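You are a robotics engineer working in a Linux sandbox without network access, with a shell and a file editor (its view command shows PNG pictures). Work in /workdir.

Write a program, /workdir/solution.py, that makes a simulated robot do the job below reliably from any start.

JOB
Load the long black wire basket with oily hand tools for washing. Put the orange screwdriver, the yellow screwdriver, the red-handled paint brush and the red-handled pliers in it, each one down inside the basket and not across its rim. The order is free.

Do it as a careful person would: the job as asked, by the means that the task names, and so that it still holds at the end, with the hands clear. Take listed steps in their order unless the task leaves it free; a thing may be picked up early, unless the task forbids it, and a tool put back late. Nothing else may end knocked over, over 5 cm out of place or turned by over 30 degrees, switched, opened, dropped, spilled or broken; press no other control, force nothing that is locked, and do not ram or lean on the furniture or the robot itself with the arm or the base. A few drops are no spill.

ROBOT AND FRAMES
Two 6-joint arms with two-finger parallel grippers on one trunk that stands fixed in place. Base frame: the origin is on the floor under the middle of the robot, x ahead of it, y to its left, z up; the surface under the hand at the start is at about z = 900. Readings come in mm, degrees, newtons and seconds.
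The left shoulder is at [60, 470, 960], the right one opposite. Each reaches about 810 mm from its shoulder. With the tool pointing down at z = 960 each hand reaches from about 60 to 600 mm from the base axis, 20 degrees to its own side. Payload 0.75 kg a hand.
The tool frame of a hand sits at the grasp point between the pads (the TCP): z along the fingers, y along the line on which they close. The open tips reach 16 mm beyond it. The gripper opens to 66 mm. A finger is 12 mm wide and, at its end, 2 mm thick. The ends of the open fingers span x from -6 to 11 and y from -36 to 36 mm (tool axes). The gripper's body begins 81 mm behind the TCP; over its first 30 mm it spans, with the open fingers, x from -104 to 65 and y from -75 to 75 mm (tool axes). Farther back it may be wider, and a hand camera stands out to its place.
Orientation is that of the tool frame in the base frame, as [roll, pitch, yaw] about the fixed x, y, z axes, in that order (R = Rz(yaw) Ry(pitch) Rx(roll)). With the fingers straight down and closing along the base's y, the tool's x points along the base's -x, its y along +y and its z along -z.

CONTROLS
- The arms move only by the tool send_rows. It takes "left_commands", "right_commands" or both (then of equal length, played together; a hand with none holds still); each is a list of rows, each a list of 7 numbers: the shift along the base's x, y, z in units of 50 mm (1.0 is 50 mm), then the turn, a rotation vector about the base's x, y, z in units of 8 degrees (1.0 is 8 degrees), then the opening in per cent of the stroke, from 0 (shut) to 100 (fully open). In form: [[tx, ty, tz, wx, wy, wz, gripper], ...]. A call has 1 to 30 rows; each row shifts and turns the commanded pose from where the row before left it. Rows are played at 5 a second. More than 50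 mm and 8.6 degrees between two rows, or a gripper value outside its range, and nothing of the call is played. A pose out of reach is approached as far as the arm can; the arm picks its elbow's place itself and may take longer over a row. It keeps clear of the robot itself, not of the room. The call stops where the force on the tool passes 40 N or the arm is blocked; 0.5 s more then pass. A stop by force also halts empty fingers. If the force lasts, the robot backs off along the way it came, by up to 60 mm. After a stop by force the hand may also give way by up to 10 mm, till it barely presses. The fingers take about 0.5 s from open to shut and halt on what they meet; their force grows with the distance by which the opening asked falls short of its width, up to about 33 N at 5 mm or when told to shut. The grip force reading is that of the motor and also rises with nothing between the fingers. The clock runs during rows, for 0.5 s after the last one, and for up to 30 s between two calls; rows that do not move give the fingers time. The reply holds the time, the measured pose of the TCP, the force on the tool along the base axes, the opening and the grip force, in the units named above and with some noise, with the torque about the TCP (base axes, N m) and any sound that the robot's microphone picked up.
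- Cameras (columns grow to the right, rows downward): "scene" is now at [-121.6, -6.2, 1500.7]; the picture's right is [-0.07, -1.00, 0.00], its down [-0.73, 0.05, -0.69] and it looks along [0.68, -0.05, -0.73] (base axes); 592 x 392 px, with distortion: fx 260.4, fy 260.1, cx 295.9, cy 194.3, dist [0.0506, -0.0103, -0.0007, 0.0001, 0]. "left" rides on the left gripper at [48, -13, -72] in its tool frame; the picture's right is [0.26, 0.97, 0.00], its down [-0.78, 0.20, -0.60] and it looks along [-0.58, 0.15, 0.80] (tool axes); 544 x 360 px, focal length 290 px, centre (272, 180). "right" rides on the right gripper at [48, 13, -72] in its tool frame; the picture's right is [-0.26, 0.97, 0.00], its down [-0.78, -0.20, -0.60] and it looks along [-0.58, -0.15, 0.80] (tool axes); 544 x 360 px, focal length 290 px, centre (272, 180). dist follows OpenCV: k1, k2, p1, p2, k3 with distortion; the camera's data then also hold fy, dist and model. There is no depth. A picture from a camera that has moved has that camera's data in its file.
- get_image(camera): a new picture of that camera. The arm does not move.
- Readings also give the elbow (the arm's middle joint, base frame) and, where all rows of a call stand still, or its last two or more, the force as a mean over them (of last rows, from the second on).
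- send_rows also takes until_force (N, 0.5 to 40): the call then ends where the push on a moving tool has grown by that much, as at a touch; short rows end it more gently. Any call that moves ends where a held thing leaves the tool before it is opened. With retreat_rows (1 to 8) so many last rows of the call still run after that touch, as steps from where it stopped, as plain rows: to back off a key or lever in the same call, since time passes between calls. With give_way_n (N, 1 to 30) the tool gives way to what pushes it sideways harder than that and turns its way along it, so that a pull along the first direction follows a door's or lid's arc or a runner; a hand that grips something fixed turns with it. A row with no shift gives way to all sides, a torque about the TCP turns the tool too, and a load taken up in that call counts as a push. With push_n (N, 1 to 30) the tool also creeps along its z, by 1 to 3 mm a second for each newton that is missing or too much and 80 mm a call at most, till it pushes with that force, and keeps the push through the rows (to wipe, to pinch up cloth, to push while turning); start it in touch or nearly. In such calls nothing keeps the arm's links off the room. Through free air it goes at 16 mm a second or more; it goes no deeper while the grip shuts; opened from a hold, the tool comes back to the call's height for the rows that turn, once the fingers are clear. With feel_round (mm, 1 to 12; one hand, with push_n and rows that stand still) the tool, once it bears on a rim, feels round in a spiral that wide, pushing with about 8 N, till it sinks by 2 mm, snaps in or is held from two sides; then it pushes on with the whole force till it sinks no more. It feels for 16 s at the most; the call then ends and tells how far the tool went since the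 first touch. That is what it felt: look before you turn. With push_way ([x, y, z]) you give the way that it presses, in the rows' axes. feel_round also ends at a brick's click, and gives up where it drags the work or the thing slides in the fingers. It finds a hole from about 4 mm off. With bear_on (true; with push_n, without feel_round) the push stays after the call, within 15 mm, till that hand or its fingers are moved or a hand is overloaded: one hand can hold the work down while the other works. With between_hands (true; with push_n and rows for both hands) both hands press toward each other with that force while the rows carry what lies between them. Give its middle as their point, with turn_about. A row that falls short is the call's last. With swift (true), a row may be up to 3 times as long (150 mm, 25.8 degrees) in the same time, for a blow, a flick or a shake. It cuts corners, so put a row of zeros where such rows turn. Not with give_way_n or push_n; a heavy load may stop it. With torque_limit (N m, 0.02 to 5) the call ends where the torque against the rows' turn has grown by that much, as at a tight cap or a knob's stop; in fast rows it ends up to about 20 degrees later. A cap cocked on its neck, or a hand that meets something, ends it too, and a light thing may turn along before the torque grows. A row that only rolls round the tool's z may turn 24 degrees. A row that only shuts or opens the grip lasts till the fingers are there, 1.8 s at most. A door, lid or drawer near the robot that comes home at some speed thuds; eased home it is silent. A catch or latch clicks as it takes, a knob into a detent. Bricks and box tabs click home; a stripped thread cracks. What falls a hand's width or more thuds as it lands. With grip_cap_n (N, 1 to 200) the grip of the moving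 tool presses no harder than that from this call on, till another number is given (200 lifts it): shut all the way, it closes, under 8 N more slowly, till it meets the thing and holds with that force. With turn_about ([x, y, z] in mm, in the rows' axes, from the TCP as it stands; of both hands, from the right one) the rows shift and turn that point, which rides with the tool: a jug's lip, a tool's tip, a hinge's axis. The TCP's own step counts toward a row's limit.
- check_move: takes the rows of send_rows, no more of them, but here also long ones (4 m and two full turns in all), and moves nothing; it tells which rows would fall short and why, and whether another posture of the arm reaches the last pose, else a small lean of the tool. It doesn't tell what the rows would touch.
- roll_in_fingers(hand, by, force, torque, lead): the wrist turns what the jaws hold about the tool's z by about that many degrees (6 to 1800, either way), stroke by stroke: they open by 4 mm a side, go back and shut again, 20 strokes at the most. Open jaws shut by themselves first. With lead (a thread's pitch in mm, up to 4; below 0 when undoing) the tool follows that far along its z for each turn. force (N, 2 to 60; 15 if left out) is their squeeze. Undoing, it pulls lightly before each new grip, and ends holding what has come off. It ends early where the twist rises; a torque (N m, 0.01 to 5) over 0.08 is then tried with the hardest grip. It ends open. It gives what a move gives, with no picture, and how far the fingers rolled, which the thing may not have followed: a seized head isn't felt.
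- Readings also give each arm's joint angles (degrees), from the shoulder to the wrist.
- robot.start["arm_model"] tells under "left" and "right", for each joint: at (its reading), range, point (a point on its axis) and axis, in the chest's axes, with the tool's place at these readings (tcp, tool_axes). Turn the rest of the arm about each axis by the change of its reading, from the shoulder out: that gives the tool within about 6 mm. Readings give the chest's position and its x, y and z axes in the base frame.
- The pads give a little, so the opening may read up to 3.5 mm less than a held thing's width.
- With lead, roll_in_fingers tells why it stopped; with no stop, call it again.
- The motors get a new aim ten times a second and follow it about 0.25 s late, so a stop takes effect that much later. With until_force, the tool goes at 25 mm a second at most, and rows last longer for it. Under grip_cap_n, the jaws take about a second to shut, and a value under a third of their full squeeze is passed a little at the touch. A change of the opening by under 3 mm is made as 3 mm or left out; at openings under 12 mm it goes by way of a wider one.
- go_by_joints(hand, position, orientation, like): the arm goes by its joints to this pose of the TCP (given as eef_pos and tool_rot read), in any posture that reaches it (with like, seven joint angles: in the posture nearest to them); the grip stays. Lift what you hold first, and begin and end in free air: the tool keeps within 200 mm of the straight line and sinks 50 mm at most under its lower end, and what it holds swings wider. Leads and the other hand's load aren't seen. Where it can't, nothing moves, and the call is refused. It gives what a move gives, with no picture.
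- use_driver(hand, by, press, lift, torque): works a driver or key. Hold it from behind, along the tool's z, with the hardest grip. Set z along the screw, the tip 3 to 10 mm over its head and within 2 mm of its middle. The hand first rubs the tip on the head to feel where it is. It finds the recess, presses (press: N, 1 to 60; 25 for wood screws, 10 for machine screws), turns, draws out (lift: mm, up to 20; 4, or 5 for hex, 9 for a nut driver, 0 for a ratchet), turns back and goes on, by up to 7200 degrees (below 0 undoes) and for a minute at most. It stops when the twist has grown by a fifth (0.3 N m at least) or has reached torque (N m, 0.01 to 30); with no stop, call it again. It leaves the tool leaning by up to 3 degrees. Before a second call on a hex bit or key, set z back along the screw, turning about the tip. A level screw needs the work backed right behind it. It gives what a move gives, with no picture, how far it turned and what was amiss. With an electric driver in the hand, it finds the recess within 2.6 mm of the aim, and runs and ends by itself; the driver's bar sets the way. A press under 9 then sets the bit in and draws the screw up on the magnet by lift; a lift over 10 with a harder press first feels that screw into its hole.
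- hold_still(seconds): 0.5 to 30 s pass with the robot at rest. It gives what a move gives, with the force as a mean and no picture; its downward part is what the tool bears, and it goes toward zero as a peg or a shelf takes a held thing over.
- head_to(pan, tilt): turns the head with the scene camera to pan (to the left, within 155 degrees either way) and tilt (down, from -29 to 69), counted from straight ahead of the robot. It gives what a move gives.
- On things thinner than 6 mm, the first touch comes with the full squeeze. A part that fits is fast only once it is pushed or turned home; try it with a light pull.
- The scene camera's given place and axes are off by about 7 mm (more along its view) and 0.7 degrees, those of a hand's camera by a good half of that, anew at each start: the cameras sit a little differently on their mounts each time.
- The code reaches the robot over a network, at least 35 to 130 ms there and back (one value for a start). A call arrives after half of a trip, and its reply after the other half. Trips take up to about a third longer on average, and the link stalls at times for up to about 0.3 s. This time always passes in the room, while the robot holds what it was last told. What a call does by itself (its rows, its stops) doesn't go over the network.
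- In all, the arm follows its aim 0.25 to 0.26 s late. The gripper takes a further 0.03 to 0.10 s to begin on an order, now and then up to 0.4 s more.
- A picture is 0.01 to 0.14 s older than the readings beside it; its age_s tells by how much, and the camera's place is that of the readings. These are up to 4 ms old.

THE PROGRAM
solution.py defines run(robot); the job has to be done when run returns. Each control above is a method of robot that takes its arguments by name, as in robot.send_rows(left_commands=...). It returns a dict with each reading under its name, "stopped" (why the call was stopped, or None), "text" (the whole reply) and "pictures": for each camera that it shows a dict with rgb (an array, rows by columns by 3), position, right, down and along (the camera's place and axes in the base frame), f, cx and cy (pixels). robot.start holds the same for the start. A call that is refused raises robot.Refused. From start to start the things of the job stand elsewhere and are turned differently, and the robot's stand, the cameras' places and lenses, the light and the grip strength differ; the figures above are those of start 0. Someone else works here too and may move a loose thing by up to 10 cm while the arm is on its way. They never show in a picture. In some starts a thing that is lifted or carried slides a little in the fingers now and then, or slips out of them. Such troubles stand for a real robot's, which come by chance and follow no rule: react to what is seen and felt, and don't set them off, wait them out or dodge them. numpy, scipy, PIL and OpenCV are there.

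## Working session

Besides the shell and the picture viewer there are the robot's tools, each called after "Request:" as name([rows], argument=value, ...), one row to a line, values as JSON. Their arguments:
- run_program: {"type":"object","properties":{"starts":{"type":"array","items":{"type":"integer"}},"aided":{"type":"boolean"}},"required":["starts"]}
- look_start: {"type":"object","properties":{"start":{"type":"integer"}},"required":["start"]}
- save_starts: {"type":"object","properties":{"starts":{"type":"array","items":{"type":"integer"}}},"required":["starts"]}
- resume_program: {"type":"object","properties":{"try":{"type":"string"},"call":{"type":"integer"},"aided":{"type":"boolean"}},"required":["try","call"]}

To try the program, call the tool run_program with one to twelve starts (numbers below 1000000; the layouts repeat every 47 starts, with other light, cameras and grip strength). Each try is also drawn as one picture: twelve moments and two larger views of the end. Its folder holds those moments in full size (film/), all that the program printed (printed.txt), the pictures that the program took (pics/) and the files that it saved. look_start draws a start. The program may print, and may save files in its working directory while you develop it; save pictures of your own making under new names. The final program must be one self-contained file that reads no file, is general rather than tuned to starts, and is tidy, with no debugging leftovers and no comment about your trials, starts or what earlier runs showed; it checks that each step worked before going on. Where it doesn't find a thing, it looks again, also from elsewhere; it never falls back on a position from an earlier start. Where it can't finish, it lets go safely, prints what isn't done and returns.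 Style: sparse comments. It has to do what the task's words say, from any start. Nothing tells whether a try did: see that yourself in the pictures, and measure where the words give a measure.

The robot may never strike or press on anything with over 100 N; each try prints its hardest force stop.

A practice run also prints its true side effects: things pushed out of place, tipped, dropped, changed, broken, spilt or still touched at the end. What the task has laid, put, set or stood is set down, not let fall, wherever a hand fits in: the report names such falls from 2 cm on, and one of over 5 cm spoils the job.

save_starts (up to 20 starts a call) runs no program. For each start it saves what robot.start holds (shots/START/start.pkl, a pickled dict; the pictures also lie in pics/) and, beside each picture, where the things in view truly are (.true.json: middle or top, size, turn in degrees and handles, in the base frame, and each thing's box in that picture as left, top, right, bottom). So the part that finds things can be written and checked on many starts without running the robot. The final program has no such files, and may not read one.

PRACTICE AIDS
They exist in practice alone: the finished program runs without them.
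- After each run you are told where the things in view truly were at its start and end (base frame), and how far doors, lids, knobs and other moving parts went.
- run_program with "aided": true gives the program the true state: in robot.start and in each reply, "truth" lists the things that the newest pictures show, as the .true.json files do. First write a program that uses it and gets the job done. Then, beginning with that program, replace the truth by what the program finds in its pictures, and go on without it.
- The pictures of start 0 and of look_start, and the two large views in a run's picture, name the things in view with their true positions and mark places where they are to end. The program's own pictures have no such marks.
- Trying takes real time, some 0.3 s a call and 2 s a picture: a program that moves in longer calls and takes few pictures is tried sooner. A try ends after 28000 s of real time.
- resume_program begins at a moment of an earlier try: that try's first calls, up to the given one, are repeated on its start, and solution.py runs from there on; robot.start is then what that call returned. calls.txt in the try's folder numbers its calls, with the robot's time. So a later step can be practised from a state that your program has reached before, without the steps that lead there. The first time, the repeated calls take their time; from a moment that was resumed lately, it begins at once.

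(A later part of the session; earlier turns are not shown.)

View /workdir/pics/z.png

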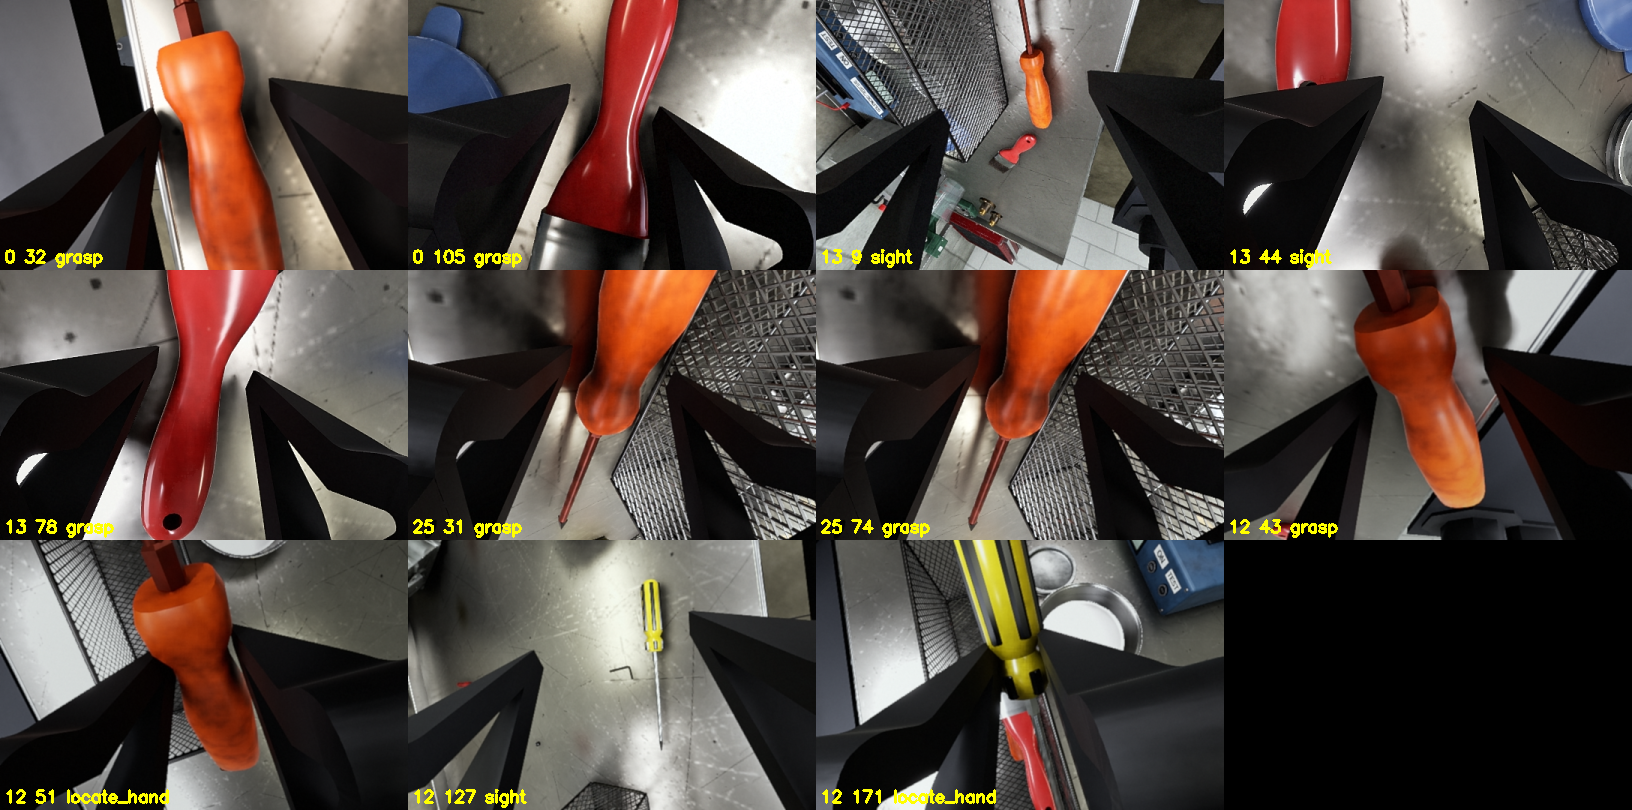

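```bash
cd /workdir && ls && wc -l src/*.py dev/*.py && cat src/10_base.py src/20_arm.py
```

```text
dev
mk.sh
pics
runs
sheet.py
shots
solution.py
src
start0
tab.py
   56 src/10_base.py
  162 src/20_arm.py
  111 src/30_view.py
  177 src/40_tools.py
  158 src/50_basket.py
  115 src/60_plan.py
  144 src/70_job.py
   22 dev/common.py
   10 dev/data.py
   63 dev/devlib.py
   22 dev/e_collect.py
   38 dev/e_pliers.py
   41 dev/fit_finger.py
   22 dev/jerr.py
   20 dev/kin.py
   29 dev/lib.py
   11 dev/logsheet.py
   11 dev/ortho.py
   51 dev/probe_lib.py
   14 dev/rect.py
   14 dev/show.py
   17 dev/t_busy.py
   23 dev/t_clutter.py
   29 dev/t_hand.py
   11 dev/t_near.py
   17 dev/t_paint.py
   17 dev/t_plan.py
   13 dev/t_scene.py
   16 dev/t_tmpl.py
   12 dev/t_tools.py
    8 dev/tab2.py
  102 dev/vis.py
 1556 total
"""Loads two screwdrivers, a paint brush and a pair of pliers into the wire basket."""
import itertools
from dataclasses import dataclass, replace

import cv2
import numpy as np
from scipy.ndimage import distance_transform_edt
from scipy.spatial.transform import Rotation

# Lengths are in mm, angles in degrees, places in the base frame.
BENCH = 900.
TRAVEL = 1064.  # the hand and its load cross the bench above this height
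SIDE = {'left': 1, 'right': -1}
UP = np.array([0., 0., 1.])
DOWN = np.diag([-1., 1., -1.])
STAR = np.vstack([np.eye(3), -np.eye(3)])


def rotation(vector):
    return Rotation.from_rotvec(np.radians(vector)).as_matrix()


def turn_between(a, b):
    return np.degrees(Rotation.from_matrix(b @ a.T).as_rotvec())


def rot_x(angle):
    c, s = np.cos(np.radians(angle)), np.sin(np.radians(angle))
    return np.array([[1, 0, 0], [0, c, -s], [0, s, c]])


def rot_y(angle):
    c, s = np.cos(np.radians(angle)), np.sin(np.radians(angle))
    return np.array([[c, 0, s], [0, 1, 0], [-s, 0, c]])


def rot_z(angle):
    c, s = np.cos(np.radians(angle)), np.sin(np.radians(angle))
    return np.array([[c, -s, 0], [s, c, 0], [0, 0, 1]])


def wrap(angle):
    return (angle + 180) % 360 - 180


def length(vector):
    return float(np.linalg.norm(vector))


def ramp(x, low, high):
    return np.clip((x - low) / (high - low), 0, 1)


class Trouble(Exception):
    """A step did not work out."""


# ---------------------------------------------------------------- arms

UPPER_ARM, FOREARM, WRIST_TO_TCP, CRANK = 305.9, 300., 199.7, 11.31
JOINT_RANGE = np.array([[-100, -70, 2, -120, 12, -165], [100, 68, 170, 120, 122, 165]])


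def shoulder(hand):
    return np.array([60., 470. * SIDE[hand], 960.])


def stretch(hand, p, R):
    return np.linalg.norm(p - R[:, 2] * WRIST_TO_TCP - shoulder(hand), axis=-1)


def within_reach(hand, p, R, limit=586):
    """The pose, drawn level toward the shoulder as far as is needed."""
    d = p - R[:, 2] * WRIST_TO_TCP - shoulder(hand)
    room = np.sqrt(max(limit ** 2 - d[2] ** 2, 1))
    return p - d * [1, 1, 0] * max(0, 1 - room / np.hypot(d[0], d[1])), R


def hand_points(opening):
    """Points along the edges of the gripper and its cameras, in tool axes."""
    y = opening / 2
    edges = ([(-4, y + 2, 16.5), (-24, y + 28, -40), (-24, y + 28, -81), (-20, 75, -81), (27, 75, -81), (32, y + 28, -81), (32, y + 28, -40), (9, y + 2, 16.5)],
             [(35, 34, -66), (65, 34, -66), (65, 34, -100)], [(-30, 21, -96), (-104, 21, -96), (-104, 21, -135)],
             [(30, 30, -130), (30, 30, -200)], [(-30, 30, -140), (-30, 30, -200)])
    half = np.vstack([np.linspace(a, b, int(length(np.subtract(b, a)) / 14) + 2) for edge in edges for a, b in zip(edge, edge[1:])])
    return np.unique(np.vstack([half, half * [1, -1, 1]]), axis=0)


def forward(hand, q):
    s = -SIDE[hand]
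    fore = rot_z(s * q[0]) @ rot_y(q[1] + q[2])
    R = fore @ rot_z(s * q[3]) @ rot_y(q[4]) @ rot_z(s * q[5])
    elbow = shoulder(hand) + rot_z(s * q[0]) @ rot_y(q[1] + CRANK)[:, 2] * UPPER_ARM
    return elbow + fore[:, 2] * FOREARM + R[:, 2] * WRIST_TO_TCP, R


def inverse(hand, p, R):
    s = -SIDE[hand]
    d = p - R[:, 2] * WRIST_TO_TCP - shoulder(hand)
    bend = np.arccos(np.clip((d @ d - UPPER_ARM ** 2 - FOREARM ** 2) / (2 * UPPER_ARM * FOREARM), -1, 1))
    rise = np.arctan2(np.hypot(d[0], d[1]), d[2]) - np.arctan2(FOREARM * np.sin(bend), UPPER_ARM + FOREARM * np.cos(bend))
    heading, rise, bend = np.degrees([np.arctan2(d[1], d[0]), rise, bend])
    M = (rot_z(heading) @ rot_y(rise + bend)).T @ R
    wrist = np.degrees([s * np.arctan2(M[1, 2], M[0, 2]), np.arccos(np.clip(M[2, 2], -1, 1)), s * np.arctan2(M[2, 1], -M[2, 0])])
    return np.array([s * heading, rise - CRANK, bend + CRANK, *wrist])


def reachable(hand, p, R, limit=592):
    if stretch(hand, p, R) > limit:
        return False
    q = inverse(hand, p, R)
    return bool(np.all(q > JOINT_RANGE[0]) and np.all(q < JOINT_RANGE[1]))


def line(a, b, step, turn=6.):
    (p0, R0), (p1, R1) = a, b
    w = turn_between(R0, R1)
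    n = max(1, int(np.ceil(max(length(p1 - p0) / step, length(w) / turn))))
    return [(p0 + (p1 - p0) * k / n, rotation(w * k / n) @ R0) for k in range(1, n + 1)]


class Arm:
    """One arm, commanded ahead of its target by the lag that friction leaves in each joint."""

    def __init__(self, robot, hand):
        self.robot, self.hand = robot, hand
        self.lag = np.array([[-.4, 0., -.26, .2, -.2, -.3], [.05, 1.7, 1., .6, .35, .15]])  # turning forward, backward
        self.grip = 100.
        self.load = np.zeros((0, 3))
        self.read(robot.start)
        self.command = self.pose

    def read(self, reply):
        get = lambda name: reply[f'{self.hand}_{name}']
        self.p = np.array(get('eef_pos'), float)
        self.R = Rotation.from_euler('xyz', get('tool_rot'), degrees=True).as_matrix()
        self.pose = self.p, self.R
        self.q = inverse(self.hand, *self.pose)
        self.opening, self.force = get('opening'), np.array(get('ft_force'), float)

    def send(self, poses, **options):
        rows = []
        for pose in poses:
            for p, R in line(self.command, pose, 48, 8.3):
                shift, turn = p - self.command[0], turn_between(self.command[1], R)
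                rows.append([*map(float, shift / 50), *map(float, turn / 8), self.grip])
                self.command = p, R
        for i in range(0, len(rows), 30):
            reply = self.robot.send_rows(**{f'{self.hand}_commands': rows[i:i + 30]}, **options)
            self.read(reply)
            if reply['stopped']:
                self.command = self.pose
                raise Trouble(reply['stopped'])

    def follow(self, path, learn=True, keen=6.):
        q, start = self.q, self.q
        lag = q - inverse(self.hand, *self.command)
        run = np.zeros(6)
        poses = []
        for pose in path:
            step = inverse(self.hand, *pose) - q
            q = q + step
            lag = np.clip(lag - keen * step, *self.lag)
            run = np.where(run * step > 0, run + step, step)
            poses.append(forward(self.hand, q - lag))
        self.send(poses)
        if learn:
            lag = self.q - inverse(self.hand, *self.command)
            moved = (np.abs(run) > 1) | ((self.q - start) * np.sign(run) > .15)
            ahead = np.where(moved & (run > 0), lag, np.minimum(self.lag[0], lag))
            behind = np.where(moved & (run < 0), lag, np.maximum(self.lag[1], lag))
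            self.lag = np.array([np.minimum(ahead, behind - .1), behind]).clip(-4, 4)

    def move(self, p, R=None, step=30., within=None):
        target = np.array(p, float), self.R if R is None else R
        self.follow(line(self.pose, target, step))
        for _ in range(3 if within else 0):
            if length(self.p - target[0]) < within:
                break
            self.follow([target], keen=12.)

    def parts(self):
        """Clouds of points whose hulls hold the hand, the two links and the load."""
        base, wrist = shoulder(self.hand), self.p - self.R[:, 2] * WRIST_TO_TCP
        elbow = base + rot_z(-SIDE[self.hand] * self.q[0]) @ rot_y(self.q[1] + CRANK)[:, 2] * UPPER_ARM
        links = [np.vstack([a + 65 * STAR, b + 65 * STAR]) for a, b in ((base, elbow), (elbow, wrist))]
        return links + [self.p + (points[:, None] + 12 * STAR).reshape(-1, 3) @ self.R.T for points in (hand_points(self.opening), self.load)]

    def aloft(self, p, R):
        """The pose, raised until the hand and its load are clear of everything on the bench."""
        lowest = p[2] + (np.vstack([hand_points(66), self.load]) @ R[2]).min()
        return within_reach(self.hand, p + UP * max(0, TRAVEL - 4 - lowest), R, 596)

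    def swing(self, p, R):
        """Moves through free air by turning each joint evenly."""
        turns = inverse(self.hand, p, R) - self.q
        at = lambda t: self.aloft(*forward(self.hand, self.q + turns * t))
        coarse = [at(t) for t in np.linspace(0, 1, 21)]
        need = max(max(length(b[0] - a[0]) / 36, length(turn_between(a[1], b[1])) / 7) for a, b in zip(coarse, coarse[1:]))
        t = np.linspace(0, 1, int(need * 26) + 3)[1:]
        self.follow(line(self.pose, coarse[0], 25) + [at(s) for s in t - np.sin(2 * np.pi * t) / 22])

    def set_opening(self, opening, force=200):
        self.grip = float(np.clip(opening / .66, 0, 100))
        self.send([self.command] * 2, grip_cap_n=force)

    def touch_down(self, p, R, lowest):
        """Advances the fingers from p in small steps until they stop sinking."""
        stalled = 0
        for z in np.arange(p[2] - 3, lowest, -3):
            before = self.p[2]
            self.follow([(p + R[:, 2] * (z - p[2]) / R[2, 2], R)], learn=False)
            stalled = stalled + 1 if before - self.p[2] < 1.2 else 0
            if stalled >= 2 and self.p[2] - z > 4.5:
                self.follow([self.pose], learn=False)
                return
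        raise Trouble('the bench was not felt')
```

```bash
cd /workdir && cat src/30_view.py src/40_tools.py
```

```text
# ---------------------------------------------------------------- pictures

# Outline of one finger as its hand camera sees it, in tool axes; y counts from the pad.
FINGER = np.array([[14.4, 20.7, -21.6], [7.2, .9, 18.], [-2.5, .4, 16.7], [-19.1, 5., -26.6]])


def lookup(image, uv):
    flat = uv.reshape(-1, uv.shape[-2], 2).clip(-50, 5000).astype(np.float32)
    return cv2.remap(image, flat[..., 0], flat[..., 1], cv2.INTER_LINEAR).reshape(uv.shape[:-1])


class View:
    """An undistorted picture with its camera, its log brightness and its colours."""

    def __init__(self, picture):
        self.f, self.centre = picture['f'], np.array([picture['cx'], picture['cy']])
        self.place = np.array(picture['position'], float)
        self.axes = Rotation.from_matrix(np.array([picture['right'], picture['down'], picture['along']], float).T).as_matrix()
        rgb = np.array(picture['rgb'], np.float32)
        self.free = np.ones(rgb.shape[:2], np.float32)
        if 'dist' in picture:
            K = np.array([[self.f, 0, self.centre[0]], [0, picture['fy'], self.centre[1]], [0, 0, 1]])
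            square = K.copy()
            square[1, 1] = self.f
            rgb, self.free = (cv2.undistort(a, K, np.array(picture['dist'], float), None, square) for a in (rgb, self.free))
        self.light = np.log(rgb.mean(2) + 25)
        top = rgb.max(2)
        grey = (top > 60) & (top < 235) & (top - rgb.min(2) < .4 * top)
        if grey.sum() > 500:
            rgb /= np.median(rgb[grey] / rgb[grey].mean(1, keepdims=True), 0)
        self.hsv = cv2.cvtColor(cv2.GaussianBlur(rgb, (0, 0), .6), cv2.COLOR_RGB2HSV)

    def pixels_in(self, size, point):
        return int(size * self.f / length(point - self.place)) | 1

    def paint(self, tool, near):
        """How surely each pixel has the colour of the tool's handle, from 0 to 1."""
        h, s, v = self.hsv.transpose(2, 0, 1)
        off = np.maximum(tool.hues[0] - wrap(h), wrap(h) - tool.hues[1])
        sure = (ramp(off, 8, 0) * ramp(s / tool.saturation, .35, .8) * ramp(s * v, 10, 28)).astype(np.float32)
        return cv2.morphologyEx(sure, cv2.MORPH_CLOSE, np.ones((max(3, self.pixels_in(6, near)),) * 2)) * self.free

    def shifted(self, shift, turn=np.zeros(3), about=np.zeros(3)):
        other = object.__new__(View)
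        T = rotation(turn)
        other.__dict__.update(self.__dict__, axes=T @ self.axes, place=about + shift + T @ (self.place - about))
        return other

    def project(self, points):
        c = (points - self.place) @ self.axes
        return c[..., :2] / np.maximum(c[..., 2:], 1e-3) * self.f + self.centre

    def sample(self, image, points):
        return lookup(image, self.project(points))

    def cover(self, image, points, value, rim=1):
        """Paints the convex hull of the points into an image."""
        points = points[(points - self.place) @ self.axes[:, 2] > 20]
        if len(points):
            hull = cv2.convexHull(self.project(points).clip(-3000, 3000).astype(np.int32))
            cv2.fillConvexPoly(image, hull, value)
            cv2.polylines(image, [hull], True, value, rim)


class HandCamera:
    """Takes pictures and finds, from the fingers in them, how the camera sits on its mount."""
    SHIFTS = np.stack(np.meshgrid(*[np.arange(-9, 9.1, .75)] * 2, np.arange(-12, 12.1, 1.5)), -1).reshape(-1, 3)

    def __init__(self, arm):
        self.arm = arm
        view = View(arm.robot.start['pictures'][arm.hand])
        self.place, self.axes = (view.place - arm.p) @ arm.R, arm.R.T @ view.axes
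        self.votes = -.02 * (self.SHIFTS ** 2).sum(1)
        self.first = self.study(view, True)

    def fingers(self):
        return [(FINGER + [0, self.arm.opening / 2, 0]) * [1, side, 1] for side in (-1, 1)]

    def pixels(self, view, points, shift):
        c = (points - self.place - shift) @ self.axes
        return c[..., :2] / c[..., 2:] * view.f + view.centre

    def calibrate(self, view):
        light = cv2.GaussianBlur(view.light, (0, 0), 1.)
        for outline in self.fingers():
            inner = self.pixels(view, outline, 0).mean(0)
            for a, b, n in zip(outline, outline[1:], (12, 5, 12)):
                points = a + np.linspace(.1, .9, n)[:, None] * (b - a)
                uv = self.pixels(view, points, 0)
                out = (uv[-1] - uv[0])[::-1] * [1, -1]
                out *= 1.5 * np.sign(out @ (uv[0] - inner)) / length(out)
                uv = self.pixels(view, points, self.SHIFTS[:, None])
                self.votes += np.clip(lookup(light, uv + out) - lookup(light, uv - out), -.3, .9).sum(1)

    def look(self, empty=True):
        return self.study(View(self.arm.robot.get_image(camera=self.arm.hand)['pictures'][self.arm.hand]), empty)

    def study(self, view, empty):
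        if empty:
            self.calibrate(view)
        shift = self.SHIFTS[self.votes.argmax()]
        for outline in self.fingers():
            uv = self.pixels(view, outline, shift)
            wedge = np.array([uv[1] + 6 * (uv[0] - uv[1]), uv[1], uv[2], uv[2] + 6 * (uv[3] - uv[2])]).astype(np.int32)
            cv2.fillPoly(view.free, [wedge], 0)
            cv2.polylines(view.free, [wedge], True, 0, 9)
        R = view.axes @ self.axes.T
        view.tcp = view.place - R @ self.place
        return view.shifted(R @ shift)


# ---------------------------------------------------------------- the tools


def symmetric(*profile):
    half = np.array(profile, float)
    return np.vstack([half, half[::-1] * [1, -1]])


def bent_rod(*profile):
    rod = np.array(profile, float)
    tangent = np.gradient(rod[:, :2], axis=0)
    side = tangent[:, ::-1] * [-1, 1] / np.linalg.norm(tangent, axis=1, keepdims=True) * rod[:, 2:]
    return np.vstack([rod[:, :2] + side, (rod[:, :2] - side)[::-1]])


def outline(polygons, spacing):
    """Evenly spaced points round the polygons, with their outward normals."""
    points, normals = [], []
    for polygon in polygons:
        loop = np.vstack([polygon, polygon[:1]])
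        way = np.r_[0, np.cumsum(np.linalg.norm(np.diff(loop, axis=0), axis=1))]
        at = lambda s: np.stack([np.interp(s % way[-1], way, loop[:, i]) for i in range(2)], -1)
        s = np.arange(0, way[-1], spacing)
        tangent = at(s + 1.5) - at(s - 1.5)
        sense = np.sign(cv2.contourArea(polygon.astype(np.float32), True))
        points.append(at(s))
        normals.append(sense * tangent[:, ::-1] * [1, -1] / np.linalg.norm(tangent, axis=1, keepdims=True))
    return tuple(np.pad(np.vstack(a), ((0, 0), (0, 1))) for a in (points, normals))


@dataclass(eq=False)
class Tool:
    """Shape of a tool, with x along it toward its working end and the origin at its neck or pivot."""
    name: str
    hues: tuple
    saturation: float
    handle: list
    blade: np.ndarray
    height: float  # of its axis over the bench
    roundness: float
    grips: list  # x, y and the handle's direction there
    width: float  # between the pads
    opening: float  # of the fingers as they come down
    lean: float  # the most that the fingers may lean across the handle
    balance: float  # x of its centre of mass

    def __post_init__(self):
        self.edge, self.normals = outline(self.handle, 3.)
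        (handle, normals), (blade, _) = outline(self.handle, 12.), outline([self.blade], 12.)
        self.balls = np.vstack([handle - .9 * self.roundness * normals, blade])
        self.radii = np.r_[np.full(len(handle), self.roundness), np.full(len(blade), 1.)]


PLIERS_GRIP = bent_rod((-36, 19.5, 5.5), (-50, 27, 6), (-65, 34, 6.3), (-80, 38.6, 6.5), (-100, 41.5, 6.5), (-120, 43.7, 6.3), (-138, 45.7, 5.5), (-146, 46.5, 2))
ORANGE = Tool('orange screwdriver', (16, 36), .85,
              [symmetric((-98, 7), (-92, 13), (-84, 15.5), (-30, 15.5), (0, 10.7), (12, 13.5), (26, 14), (34, 11), (36, 5))],
              symmetric((40, 3.5), (158, 3.3)), height=17, roundness=11, grips=[(0, 0, 0)], width=21, opening=48, lean=30, balance=0)
YELLOW = Tool('yellow screwdriver', (49, 67), .65,
              [symmetric((-68, 6), (-65, 10.3), (-5, 10.5), (0, 8), (4, 10.5), (14, 10.5), (18, 6))],
              symmetric((24, 2.5), (139, 2.3)), height=12, roundness=8, grips=[(0, 0, 0)], width=20, opening=42, lean=20, balance=5)
BRUSH = Tool('paint brush', (-9, 9), .72,
             [symmetric((-75, 2), (-72, 8.5), (-65, 13.5), (-55, 15.3), (-40, 15.3), (-20, 12.2), (-2, 9.3), (7, 10), (20, 14.7), (35, 20.8), (45, 22.7), (51, 23))],
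             symmetric((56, 24.5), (145, 25)), height=9, roundness=4, grips=[(0, 0, 0)], width=18, opening=42, lean=14, balance=35)
BRUSH.edge[BRUSH.edge[:, 0] > 50.5, 2] = 7  # the ferrule's border shows on the top face
PLIERS = Tool('pliers', (-9, 9), .65, [PLIERS_GRIP, PLIERS_GRIP * [1, -1]],
              symmetric((-33, 24), (-6, 9.5), (8, 10), (72, 2)), height=7, roundness=6.5,
              grips=[(-57, 30.5, -25), (-57, -30.5, 25)], width=13, opening=32, lean=10, balance=-30)
TOOLS = ORANGE, BRUSH, YELLOW, PLIERS


@dataclass
class Sighting:
    point: np.ndarray
    yaw: float
    score: float = 0.
    seen: float = 0.  # share of the handle's outline that is in view
    match: float = 0.  # how well that part of it follows a colour edge
    fill: float = 0.

    def points(self, tool):
        return self.point + tool.balls @ rot_z(self.yaw).T

    def middle(self, tool):
        return self.point + rot_z(self.yaw) @ tool.edge.mean(0)


def stencil(tool, yaw, cell):
    """Masks of the handle and of a band round it, as seen from above."""
    polygons = [np.pad(p, ((0, 0), (0, 1))) @ rot_z(yaw).T for p in tool.handle]
    low = np.vstack(polygons).min(0)[:2] - 14
    size = np.ceil((np.vstack(polygons).max(0)[:2] + 14 - low) / cell).astype(int)
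    inside = np.zeros(size[::-1] * 4, np.float32)
    cv2.fillPoly(inside, [np.rint((p[:, :2] - low) / cell * 4).astype(np.int32) for p in polygons], 1)
    gap = cv2.distanceTransform((1 - inside).astype(np.uint8), cv2.DIST_L2, 3) * cell / 4
    band = ((gap > 3) & (gap < 13)).astype(np.float32)
    return [cv2.resize(a, tuple(size), interpolation=cv2.INTER_AREA) for a in (inside, band)], low + cell / 2


def candidates(view, tool, paint, low, high, yaws, cell=3.):
    xs, ys = (np.arange(low[i] - 150, high[i] + 150, cell) for i in range(2))
    grid = np.stack([*np.meshgrid(xs, ys), np.full((len(ys), len(xs)), BENCH + tool.height)], -1)
    colour, free = view.sample(paint, grid), view.sample(view.free, grid)
    found = []
    for yaw in yaws:
        (inside, band), corner = stencil(tool, yaw, cell)
        table = cv2.matchTemplate(colour, 1.35 * inside - band, cv2.TM_CCORR) - .35 * cv2.matchTemplate(free, inside, cv2.TM_CCORR)
        x, y = xs[:table.shape[1]] - corner[0], ys[:table.shape[0]] - corner[1]
        table[:, (x < low[0]) | (x > high[0])] = table[(y < low[1]) | (y > high[1])] = -1e9
        j, i = np.unravel_index(table.argmax(), table.shape)
        found.append((table[j, i] / inside.sum(), x[i], y[j], yaw))
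    best = []
    for score, x, y, yaw in sorted(found, reverse=True):
        if score > .06 and all(abs(wrap(yaw - b[3])) > 40 for b in best):
            best.append((score, x, y, yaw))
    return best[:4]


def fit_outline(view, tool, paint, guess, spread):
    """Pulls the handle's outline onto the colour edge; its height and slope take up the camera's error."""
    state = np.array([guess[0], guess[1], BENCH + tool.height, 0, 0, guess[2]], float)
    prior, weight = state.copy(), np.array([30, 30, spread[0], spread[1], spread[1], 20.]) ** -2.

    def placed(s):
        R = rotation([s[3], s[4], 0]) @ rot_z(s[5])
        X, n = s[:3] + tool.edge @ R.T, tool.normals @ R.T
        sight = (X - view.place) / np.linalg.norm(X - view.place, axis=1, keepdims=True)
        rim = n - sight * (n * sight).sum(1, keepdims=True)
        rim /= np.linalg.norm(rim, axis=1, keepdims=True)
        return X + tool.roundness * (rim - n), rim

    pixel = length(state[:3] - view.place) / view.f
    for reach in (7, 5, 4, 3, 2, 1.5):
        X, n = placed(state)
        d = np.linspace(-1, 1, 25) * max(reach, 1.5 * pixel)
        gap = max(1.2 * pixel, .8)
        inner, outer = (X[:, None] + (d + e)[:, None] * n[:, None] for e in (-gap, gap))
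        step = (view.sample(paint, inner) - view.sample(paint, outer)) * (view.sample(view.free, outer) > .99) * (view.sample(view.free, inner) > .99)
        peak = np.maximum(step - .7 * step.max(1, keepdims=True), 0) * np.exp(-(d / d[-1]) ** 2)
        miss = (peak * d).sum(1) / (peak.sum(1) + 1e-6)
        J = np.stack([((placed(state + e * .1)[0] - X) * n).sum(1) * 10 for e in np.eye(6)], 1)
        w = ramp(step.max(1), .15, .5) / (1 + (miss / (.5 * d[-1])) ** 2) / (2 * gap) ** 2
        state += np.linalg.solve(J.T * w @ J + np.diag(weight), J.T @ (w * miss) + weight * (prior - state))

    X, n = placed(state)
    gap = max(2., pixel)
    inner, outer = (X + e * n for e in (-gap, gap))
    seen = (view.sample(view.free, inner) > .99) & (view.sample(view.free, outer) > .99)
    edge = (view.sample(paint, inner) - view.sample(paint, outer)) * seen
    return state, seen.mean(), edge.sum() / max(seen.sum(), 1), weight[2:5] @ (state - prior)[2:5] ** 2


def blade_evidence(view, tool, state):
    """Contrast along the bare part, which tells the tool's two ends apart."""
    points, normals = outline([tool.blade], 3.)
    quarters = [(side * normals[:, 1] > .7) & (half * (points[:, 0] - points[:, 0].mean()) > 0) for side in (-1, 1) for half in (-1, 1)]
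    gap = max(2., length(state[:3] - view.place) / view.f)
    best = -1
    for yaw, aside in itertools.product(np.arange(-6, 6.1), (-2, 0, 2)):
        R = rotation([state[3], state[4], 0]) @ rot_z(state[5] + yaw)
        X = state[:3] + (points + [0, aside, 0] + np.array([-gap, gap])[:, None, None] * normals) @ R.T
        seen = view.sample(view.free, X).min(0) > .99
        step = np.clip(np.diff(view.sample(view.light, X), axis=0)[0], -.25, .25) * seen
        best = max(best, (sum(abs(step[q].sum()) for q in quarters) / .25 - .4 * seen.sum()) / max(seen.sum(), 20))
    return best


def find_tool(view, tool, low, high, yaws=range(0, 360, 6)):
    """The best sighting of the tool with its grip between two corners on the bench, or None."""
    paint = view.paint(tool, np.r_[(low + high) / 2, BENCH])
    found = []
    for fill, *guess in candidates(view, tool, paint, low, high, yaws):
        state, seen, match, strain = fit_outline(view, tool, paint, guess, (4., 3.) if hasattr(view, 'tcp') else (1., .3))
        score = fill + seen ** .5 * (match - .25) + .5 * blade_evidence(view, tool, state) - .005 * strain
        found.append(Sighting(state[:3], state[5], score, seen, match, fill))
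    return max(found, key=lambda s: s.score, default=None)
```

```bash
cd /workdir && cat src/50_basket.py src/60_plan.py
```

```text
# ---------------------------------------------------------------- the basket

HALF_WIDTH, HALF_LENGTH, RIM, FLOOR = 48.5, 183., 1033., 902.  # to the middle of its wires


@dataclass
class Basket:
    centre: np.ndarray
    yaw: float
    score: float = 0.

    @property
    def axes(self):
        return rot_z(self.yaw)

    def local(self, points):
        return (points - self.centre) @ self.axes

    def corners(self, margin=0., heights=(FLOOR, RIM)):
        box = itertools.product((-HALF_WIDTH - margin, HALF_WIDTH + margin), (-HALF_LENGTH - margin, HALF_LENGTH + margin), heights)
        return self.centre + np.array(list(box)) @ self.axes.T

    def wires(self):
        """Middle, direction, crosswise direction, half length and thickness of the long and then the short frame wires."""
        x, y, _ = self.axes.T
        return [(self.centre + side * out * across + z * UP, along, across, half, thickness)
                for along, across, half, out in ((y, x, HALF_LENGTH, HALF_WIDTH), (x, y, HALF_WIDTH, HALF_LENGTH))
                for z, thickness in ((RIM, 5.), (FLOOR, 3.5)) for side in (-1, 1)]

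    def clearance(self, points):
        """Least distance of the points from the box round the basket, and from the hooks at its ends."""
        local = np.abs(self.local(points))
        boxes = (HALF_WIDTH + 3, HALF_LENGTH + 3, RIM + 4), (18, HALF_LENGTH + 36, RIM + 13)
        return min(np.linalg.norm(np.maximum(local - box, 0), axis=-1).min() for box in boxes)


def find_basket(view, last=None):
    """Finds the dark box that the mesh makes in the scene picture; gives back the last find unless it has clearly moved."""
    W, L = HALF_WIDTH + 2, HALF_LENGTH + 2
    hull = np.array([[-W, -L, FLOOR], [-W, L, FLOOR], [-W, L, RIM], [W, L, RIM + 2], [W, -L, RIM + 2], [-W, -L, RIM], [-W, -L, FLOOR]])
    counts = (20, 8, 6, 16, 6, 8)
    points = np.vstack([a + np.linspace(.06, .94, n)[:, None] * (b - a) for a, b, n in zip(hull, hull[1:], counts)])
    along = np.repeat(np.diff(hull, axis=0), counts, 0)

    def best_of(xs, ys, yaws, gap):
        light = cv2.GaussianBlur(view.light, (0, 0), gap / 2)
        centres = np.stack(np.meshgrid(xs, ys, [0.]), -1).reshape(-1, 1, 3)
        best = None
        for yaw in yaws:
            X = centres + points @ rot_z(yaw).T
            uv = view.project(X)
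            out = (view.project(X + .01 * along @ rot_z(yaw).T) - uv)[..., ::-1] * [1, -1]
            out *= gap / np.linalg.norm(out, axis=-1, keepdims=True)
            step = np.clip(lookup(light, uv + out) - lookup(light, uv - .7 * out), -.3, .45)
            score = (step * (lookup(view.free, uv + out) > .99)).mean(1) / .45
            if best is None or score.max() > best.score:
                best = Basket(centres[score.argmax(), 0], yaw, score.max())
        return best

    centre, span = (np.array([500, -40]), (220, 300)) if last is None else (last.centre, (130, 130))
    best = best_of(*(centre[i] + np.arange(-span[i], span[i], 9.) for i in range(2)), np.arange(-30, 31, 3.), 3.)
    for step, gap in ((2.5, 2.), (1., 1.5)):
        near = np.arange(-5, 6) * step
        best = best_of(best.centre[0] + near, best.centre[1] + near, best.yaw + near * .3, gap)
    if last is not None:
        stayed = best_of(last.centre[0] + 2 * near / 5, last.centre[1] + 2 * near / 5, [last.yaw], 1.5)
        if stayed.score > .75 * best.score or best.score < .25:
            return last
    return best



def dark_lines(view, wire, reach, slope, keep):
    """Dark lines that run near a frame wire, each as its strength and two of its pixels."""
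    middle, along, across, half, thickness = wire
    t = np.linspace(-half, half, 241)
    t = t[view.sample(view.free, middle + t[:, None] * along + np.linspace(-reach, reach, 9)[:, None, None] * across).max(0) > .5]
    if len(t) < 12:
        return []
    ends = middle + np.outer(t[[0, -1]], along)
    depth, s = (ends - view.place) @ view.axes[:, 2], np.linspace(0, 1, 100)
    t = t[0] + (t[-1] - t[0]) * s * depth[0] / (s * depth[0] + (1 - s) * depth[1])
    points = middle + t[:, None] * along
    pixel = np.linalg.norm(points - view.place, axis=1) / view.f
    sight = view.place - middle - along * (along @ (view.place - middle))
    slant = length(sight) / max(abs(sight[2]), 1)
    d = np.arange(-reach - slope * half, reach + slope * half, .5)
    at = lambda image, offset: view.sample(image, points[:, None] + (d + slant * offset[:, None])[..., None] * across)
    outer, inner = thickness / 2 + 1.2 * pixel, np.maximum(thickness / 2 - 1.2 * pixel, 0)
    dip = sum(np.clip(at(view.light, side * outer) - at(view.light, side * inner), -.5, .5) for side in (-1, 1))
    dip *= (at(view.free, outer) > .99) & (at(view.free, -outer) > .99)

    pivot, slopes = np.median(t), np.arange(-slope, slope + 1e-6, 1.2 / (t[-1] - t[0]))
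    columns = np.arange(len(d)) + np.rint(2 * np.outer(slopes, t - pivot)).astype(int)[..., None]
    lines = dip[np.arange(100)[:, None], columns.clip(0, len(d) - 1)]
    table = lines.mean(1) * length(np.diff(view.project(ends), axis=0)) * (np.abs(d) <= reach)
    found = []
    while len(found) < keep and table.max() > 6:
        i, j = np.unravel_index(table.argmax(), table.shape)
        total = np.cumsum(lines[i, :, j].clip(0))
        span = t[np.searchsorted(total, total[-1] * np.array([.12, .88]))]
        found.append((table[i, j], view.project(middle + np.outer(span, along) + np.outer(d[j] + slopes[i] * (span - pivot), across))))
        table[:, np.abs(d - d[j]) < 2.5] = 0
    return found


def fit_to_basket(view, basket, prior, spread):
    """Shift and turn about the TCP that put the frame wires on dark lines, and the strength of each wire's line."""
    def misfit(view, wire, uv):
        n = np.cross(wire[0] - view.place, wire[1]) @ view.axes
        return np.c_[uv - view.centre, np.full(2, view.f)] @ n / np.hypot(n[0], n[1])

    fix = prior.copy()
    for count, reach, slope, keep, noise in ((4, 34, .22, 6, 2.5), (4, 8, .04, 3, 1.5), (8, 5, .03, 1, 1.2)):
        here, *nudged = (view.shifted(f[:3], f[3:], view.tcp) for f in fix + np.vstack([np.zeros(6), .1 * np.eye(6)]))
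        choices = []
        for i, wire in enumerate(basket.wires()[:count]):
            lines = [(0., np.zeros((6, 6)), np.zeros(6), 0.)]
            for strength, uv in dark_lines(here, wire, reach * (1 if i < 4 else 4), slope, keep):
                r = misfit(here, wire, uv) / noise
                J = np.array([misfit(v, wire, uv) / noise - r for v in nudged]).T * 10
                lines.append((strength, J.T @ J, J.T @ r, r @ r))
            choices.append(lines)
        mixes = np.array(list(itertools.product(*[range(len(c)) for c in choices])))
        strength, H, g, rest = (sum(np.array([line[k] for line in c])[mixes[:, i]] for i, c in enumerate(choices)) for k in range(4))
        g = g + (fix - prior) / spread ** 2
        steps = -np.linalg.solve(H + np.diag(spread ** -2.), g[..., None])[..., 0]
        best = np.argmax(strength - 3 * (rest + (g * steps).sum(1)))
        fix = fix + steps[best]
    return fix, np.array([c[k][0] for c, k in zip(choices, mixes[best])])


class Clutter:
    """Space over the bench that no picture has shown to be empty."""
    LOW, HIGH, CELL = np.array([320, -860, 940]), np.array([900, 860, 1051]), 10

    def __init__(self):
        self.cells = np.stack(np.meshgrid(*[np.arange(a, b, self.CELL) for a, b in zip(self.LOW, self.HIGH)], indexing='ij'), -1)
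        self.full = np.ones(self.cells.shape[:3], bool)

    def carve(self, view, known):
        """Clears what lies in front of plain bench, or of the known things."""
        edges = cv2.morphologyEx(cv2.GaussianBlur(view.light, (0, 0), .8), cv2.MORPH_GRADIENT, np.ones((3, 3)))
        busy = np.max([ramp(edges, .1, .25), ramp(view.hsv[..., 1], .3, .45), ramp(view.hsv[..., 2], 45, 30)], 0).astype(np.float32)
        size = int(30 * view.f / (view.place[2] - BENCH) * .6) | 1
        for points in known:
            view.cover(busy, points, 0, size)
        plain = (cv2.blur(busy, (size, size)) < .45) * view.free
        self.full &= view.sample(plain, self.cells) < .5
        standing = np.logical_and.accumulate(self.full, 2) & self.full[..., :5].all(2, keepdims=True)
        overhang = distance_transform_edt(~standing, (self.CELL, self.CELL, 2 * self.CELL)) < 55
        self.room = distance_transform_edt(~(self.full & overhang), self.CELL)

    def clearance(self, points):
        index = np.rint((points - self.LOW) / self.CELL).astype(int)
        inside = index.clip(0, np.array(self.full.shape) - 1)
        return np.hypot(self.room[tuple(inside.T)], np.linalg.norm(index - inside, axis=1) * self.CELL)


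# ---------------------------------------------------------------- planning

RELEASE = 9.  # how much wider than the handle the fingers open to let it go


@dataclass
class Hold:
    """A way to hold a tool: the hand's place and axes in the tool's frame."""
    hand: str
    tool: Tool
    place: np.ndarray
    axes: np.ndarray
    effort: float = 0.

    def pose(self, point, axes):
        return point + axes @ self.place, axes @ self.axes

    def above(self, sighting, height):
        """The hand's pose so much above the grip: drawn back along its fingers and, higher up, to where its camera sees more."""
        p, R = self.pose(sighting.point, rot_z(sighting.yaw))
        way = R[:, 2] * height / R[2, 2] + R[:, 0] * [1, 1, 0] * 50 * ramp(height, 60, 165)
        return within_reach(self.hand, p + way, R, 598 if height < 20 else 590)

    def lifted(self, pose, height):
        p, R = pose
        return within_reach(self.hand, p + R[:, 2] * height / R[2, 2], R, 592)

    def load(self):
        return (self.tool.balls - self.place) @ self.axes

    def like(self, other):
        return self.hand == other.hand and length(self.place - other.place) < 15 and length(turn_between(self.axes, other.axes)) < 15


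@dataclass
class Drop:
    cost: float
    hover: tuple
    release: tuple


def holds(hand, tool):
    for (x, y, way), flip, tilt, lean in itertools.product(tool.grips, (0, 180), range(-33, 45, 11), np.linspace(-1, 1, 5) * tool.lean):
        axes = rot_z(way + flip) @ rot_x(lean) @ rot_y(-tilt) @ DOWN
        lowest = (hand_points(tool.opening) @ axes[2]).min()
        grip = np.array([x, y, 0]) - 2.5 * axes[:, 0]
        place = grip + axes[:, 2] * (-tool.height - lowest - grip[2]) / axes[2, 2]
        yield Hold(hand, tool, place, axes, (tilt / 9) ** 2 + 30 * (lean / tool.lean) ** 2 + 3 * max(0, tilt - 22))


def pick_cost(hold, sighting, basket, clutter):
    p, R = hold.pose(sighting.point, rot_z(sighting.yaw))
    if not reachable(hold.hand, p, R, 597) or not all(reachable(hold.hand, *hold.above(sighting, h), 597) for h in (45, 165)):
        return np.inf
    cost = hold.effort + max(0, stretch(hold.hand, p, R) - 560) ** 2 / 20
    down, up = [hold.above(sighting, h) for h in (0, 30, 60, 90, 120)], [hold.lifted((p, R), h) for h in (60, 90, 120)]
    body, load = (np.vstack([p + points @ R.T for p, R in path]) for points, path in ((hand_points(hold.tool.opening), down + up), (hold.load(), up)))
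    crowding = ramp(clutter.clearance(np.vstack([body, load])), 45, 0) ** 2
    return cost + 100 * crowding.max() + 4 * crowding.sum() + max(0, 22 - basket.clearance(body)) ** 2 / 2 + 200 * (basket.clearance(body) < 3)


def ground(points, side, end):
    """Height of the basket under points given in its own frame, with margins to its walls."""
    x, y = np.abs(points[..., 0]), np.abs(points[..., 1])
    inside = (x < HALF_WIDTH - 2.5 - side) & (y < HALF_LENGTH - 2.5 - end)
    hook = (x < 28) & (y > HALF_LENGTH - 2.5 - end)
    return np.where(inside, FLOOR + 20, np.where(hook, RIM + 20, RIM + 10))


def plan_drop(hold, basket):
    """The best way to bring the tool low into the basket with the hand clear of its rim, or None."""
    tool, hand = hold.tool, hold.hand
    body = hold.place + hand_points(tool.width + RELEASE) @ hold.axes.T
    slants = np.array([[0, SIDE[hand] * s, 1] for s in (0, .6, 1.2)])
    heights = np.arange(0, 121, 20.)
    found = []
    for heading, pitch, roll in itertools.product((90, -90), range(-40, 41, 10), range(-60, 61, 10)):
        A = rot_z(heading) @ rot_y(pitch) @ rot_x(roll)
        R = basket.axes @ A @ hold.axes
        balls = tool.balls @ A.T
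        low, high = (balls - tool.radii[:, None]).min(0), (balls + tool.radii[:, None]).max(0)
        margin = HALF_WIDTH - 2.5 - (high[0] - low[0]) / 2
        if margin < 4 or R[2, 2] > -.45 or not reachable(hand, *within_reach(hand, basket.centre + RIM * UP, R)):
            continue
        xs = np.unique(np.array([0, np.sign(R[0, 2]) * max(0, margin - 20)])) - (low[0] + high[0]) / 2
        ys = np.linspace(-HALF_LENGTH + 30 - low[1], HALF_LENGTH - 30 - high[1], 4)
        spots, ways = (np.array(a) for a in zip(*itertools.product([(x, y, 0) for x in xs for y in ys], slants)))
        path = spots[:, None, None] + (ways[:, None] * heights[:, None])[:, :, None]
        hand_at, tool_at = path + body @ A.T, path + balls
        z = np.maximum((ground(hand_at, 4, 14) - hand_at[..., 2]).max((1, 2)), (ground(tool_at, 0, 22) + tool.radii - tool_at[..., 2]).max((1, 2)))
        rise = np.maximum(TRAVEL - z - min(low[2], (body @ A[2]).min()), 10)
        release = basket.centre + (spots + z[:, None] * UP + A @ hold.place) @ basket.axes.T
        hover = release + rise[:, None] * ways @ basket.axes.T
        strain = np.maximum(stretch(hand, release, R), stretch(hand, hover, R))
        by_wall = np.where(np.abs(spots[:, :1] + balls[:, 0]) > 27, balls[:, 2] + tool.radii, -999).max(1)
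        cost = (z + tool.balance * A[2, 0] - FLOOR + .7 * (z + low[2] - FLOOR) + 2 * np.maximum(0, z + by_wall - RIM + 15)
                + .5 * max(0, 18 - margin) ** 2 + np.maximum(0, strain - 560) ** 2 / 25 + 20 * (1 + R[2, 2]) + 4 * np.abs(ways[:, 1]))
        found += [Drop(cost[i], (hover[i], R), (release[i], R)) for i in np.flatnonzero((strain < 588) & (z + low[2] < RIM - 25))]
    found.sort(key=lambda drop: drop.cost)
    return next((drop for drop in found if reachable(hand, *drop.hover) and reachable(hand, *drop.release)), None)


def plan_pick(tool, sighting, basket, clutter, failed=()):
    options = [(pick_cost(hold, sighting, basket, clutter) + 60 * sum(map(hold.like, failed)), hold) for hand in SIDE for hold in holds(hand, tool)]
    options.sort(key=lambda option: option[0])
    best, chosen = np.inf, None
    for cost, hold in options[:24]:
        if cost + 100 < best:
            drop = plan_drop(hold, basket)
            total = cost + min(drop.cost if drop else np.inf, 400)
            if total < best:
                best, chosen = total, hold
    return chosen
```

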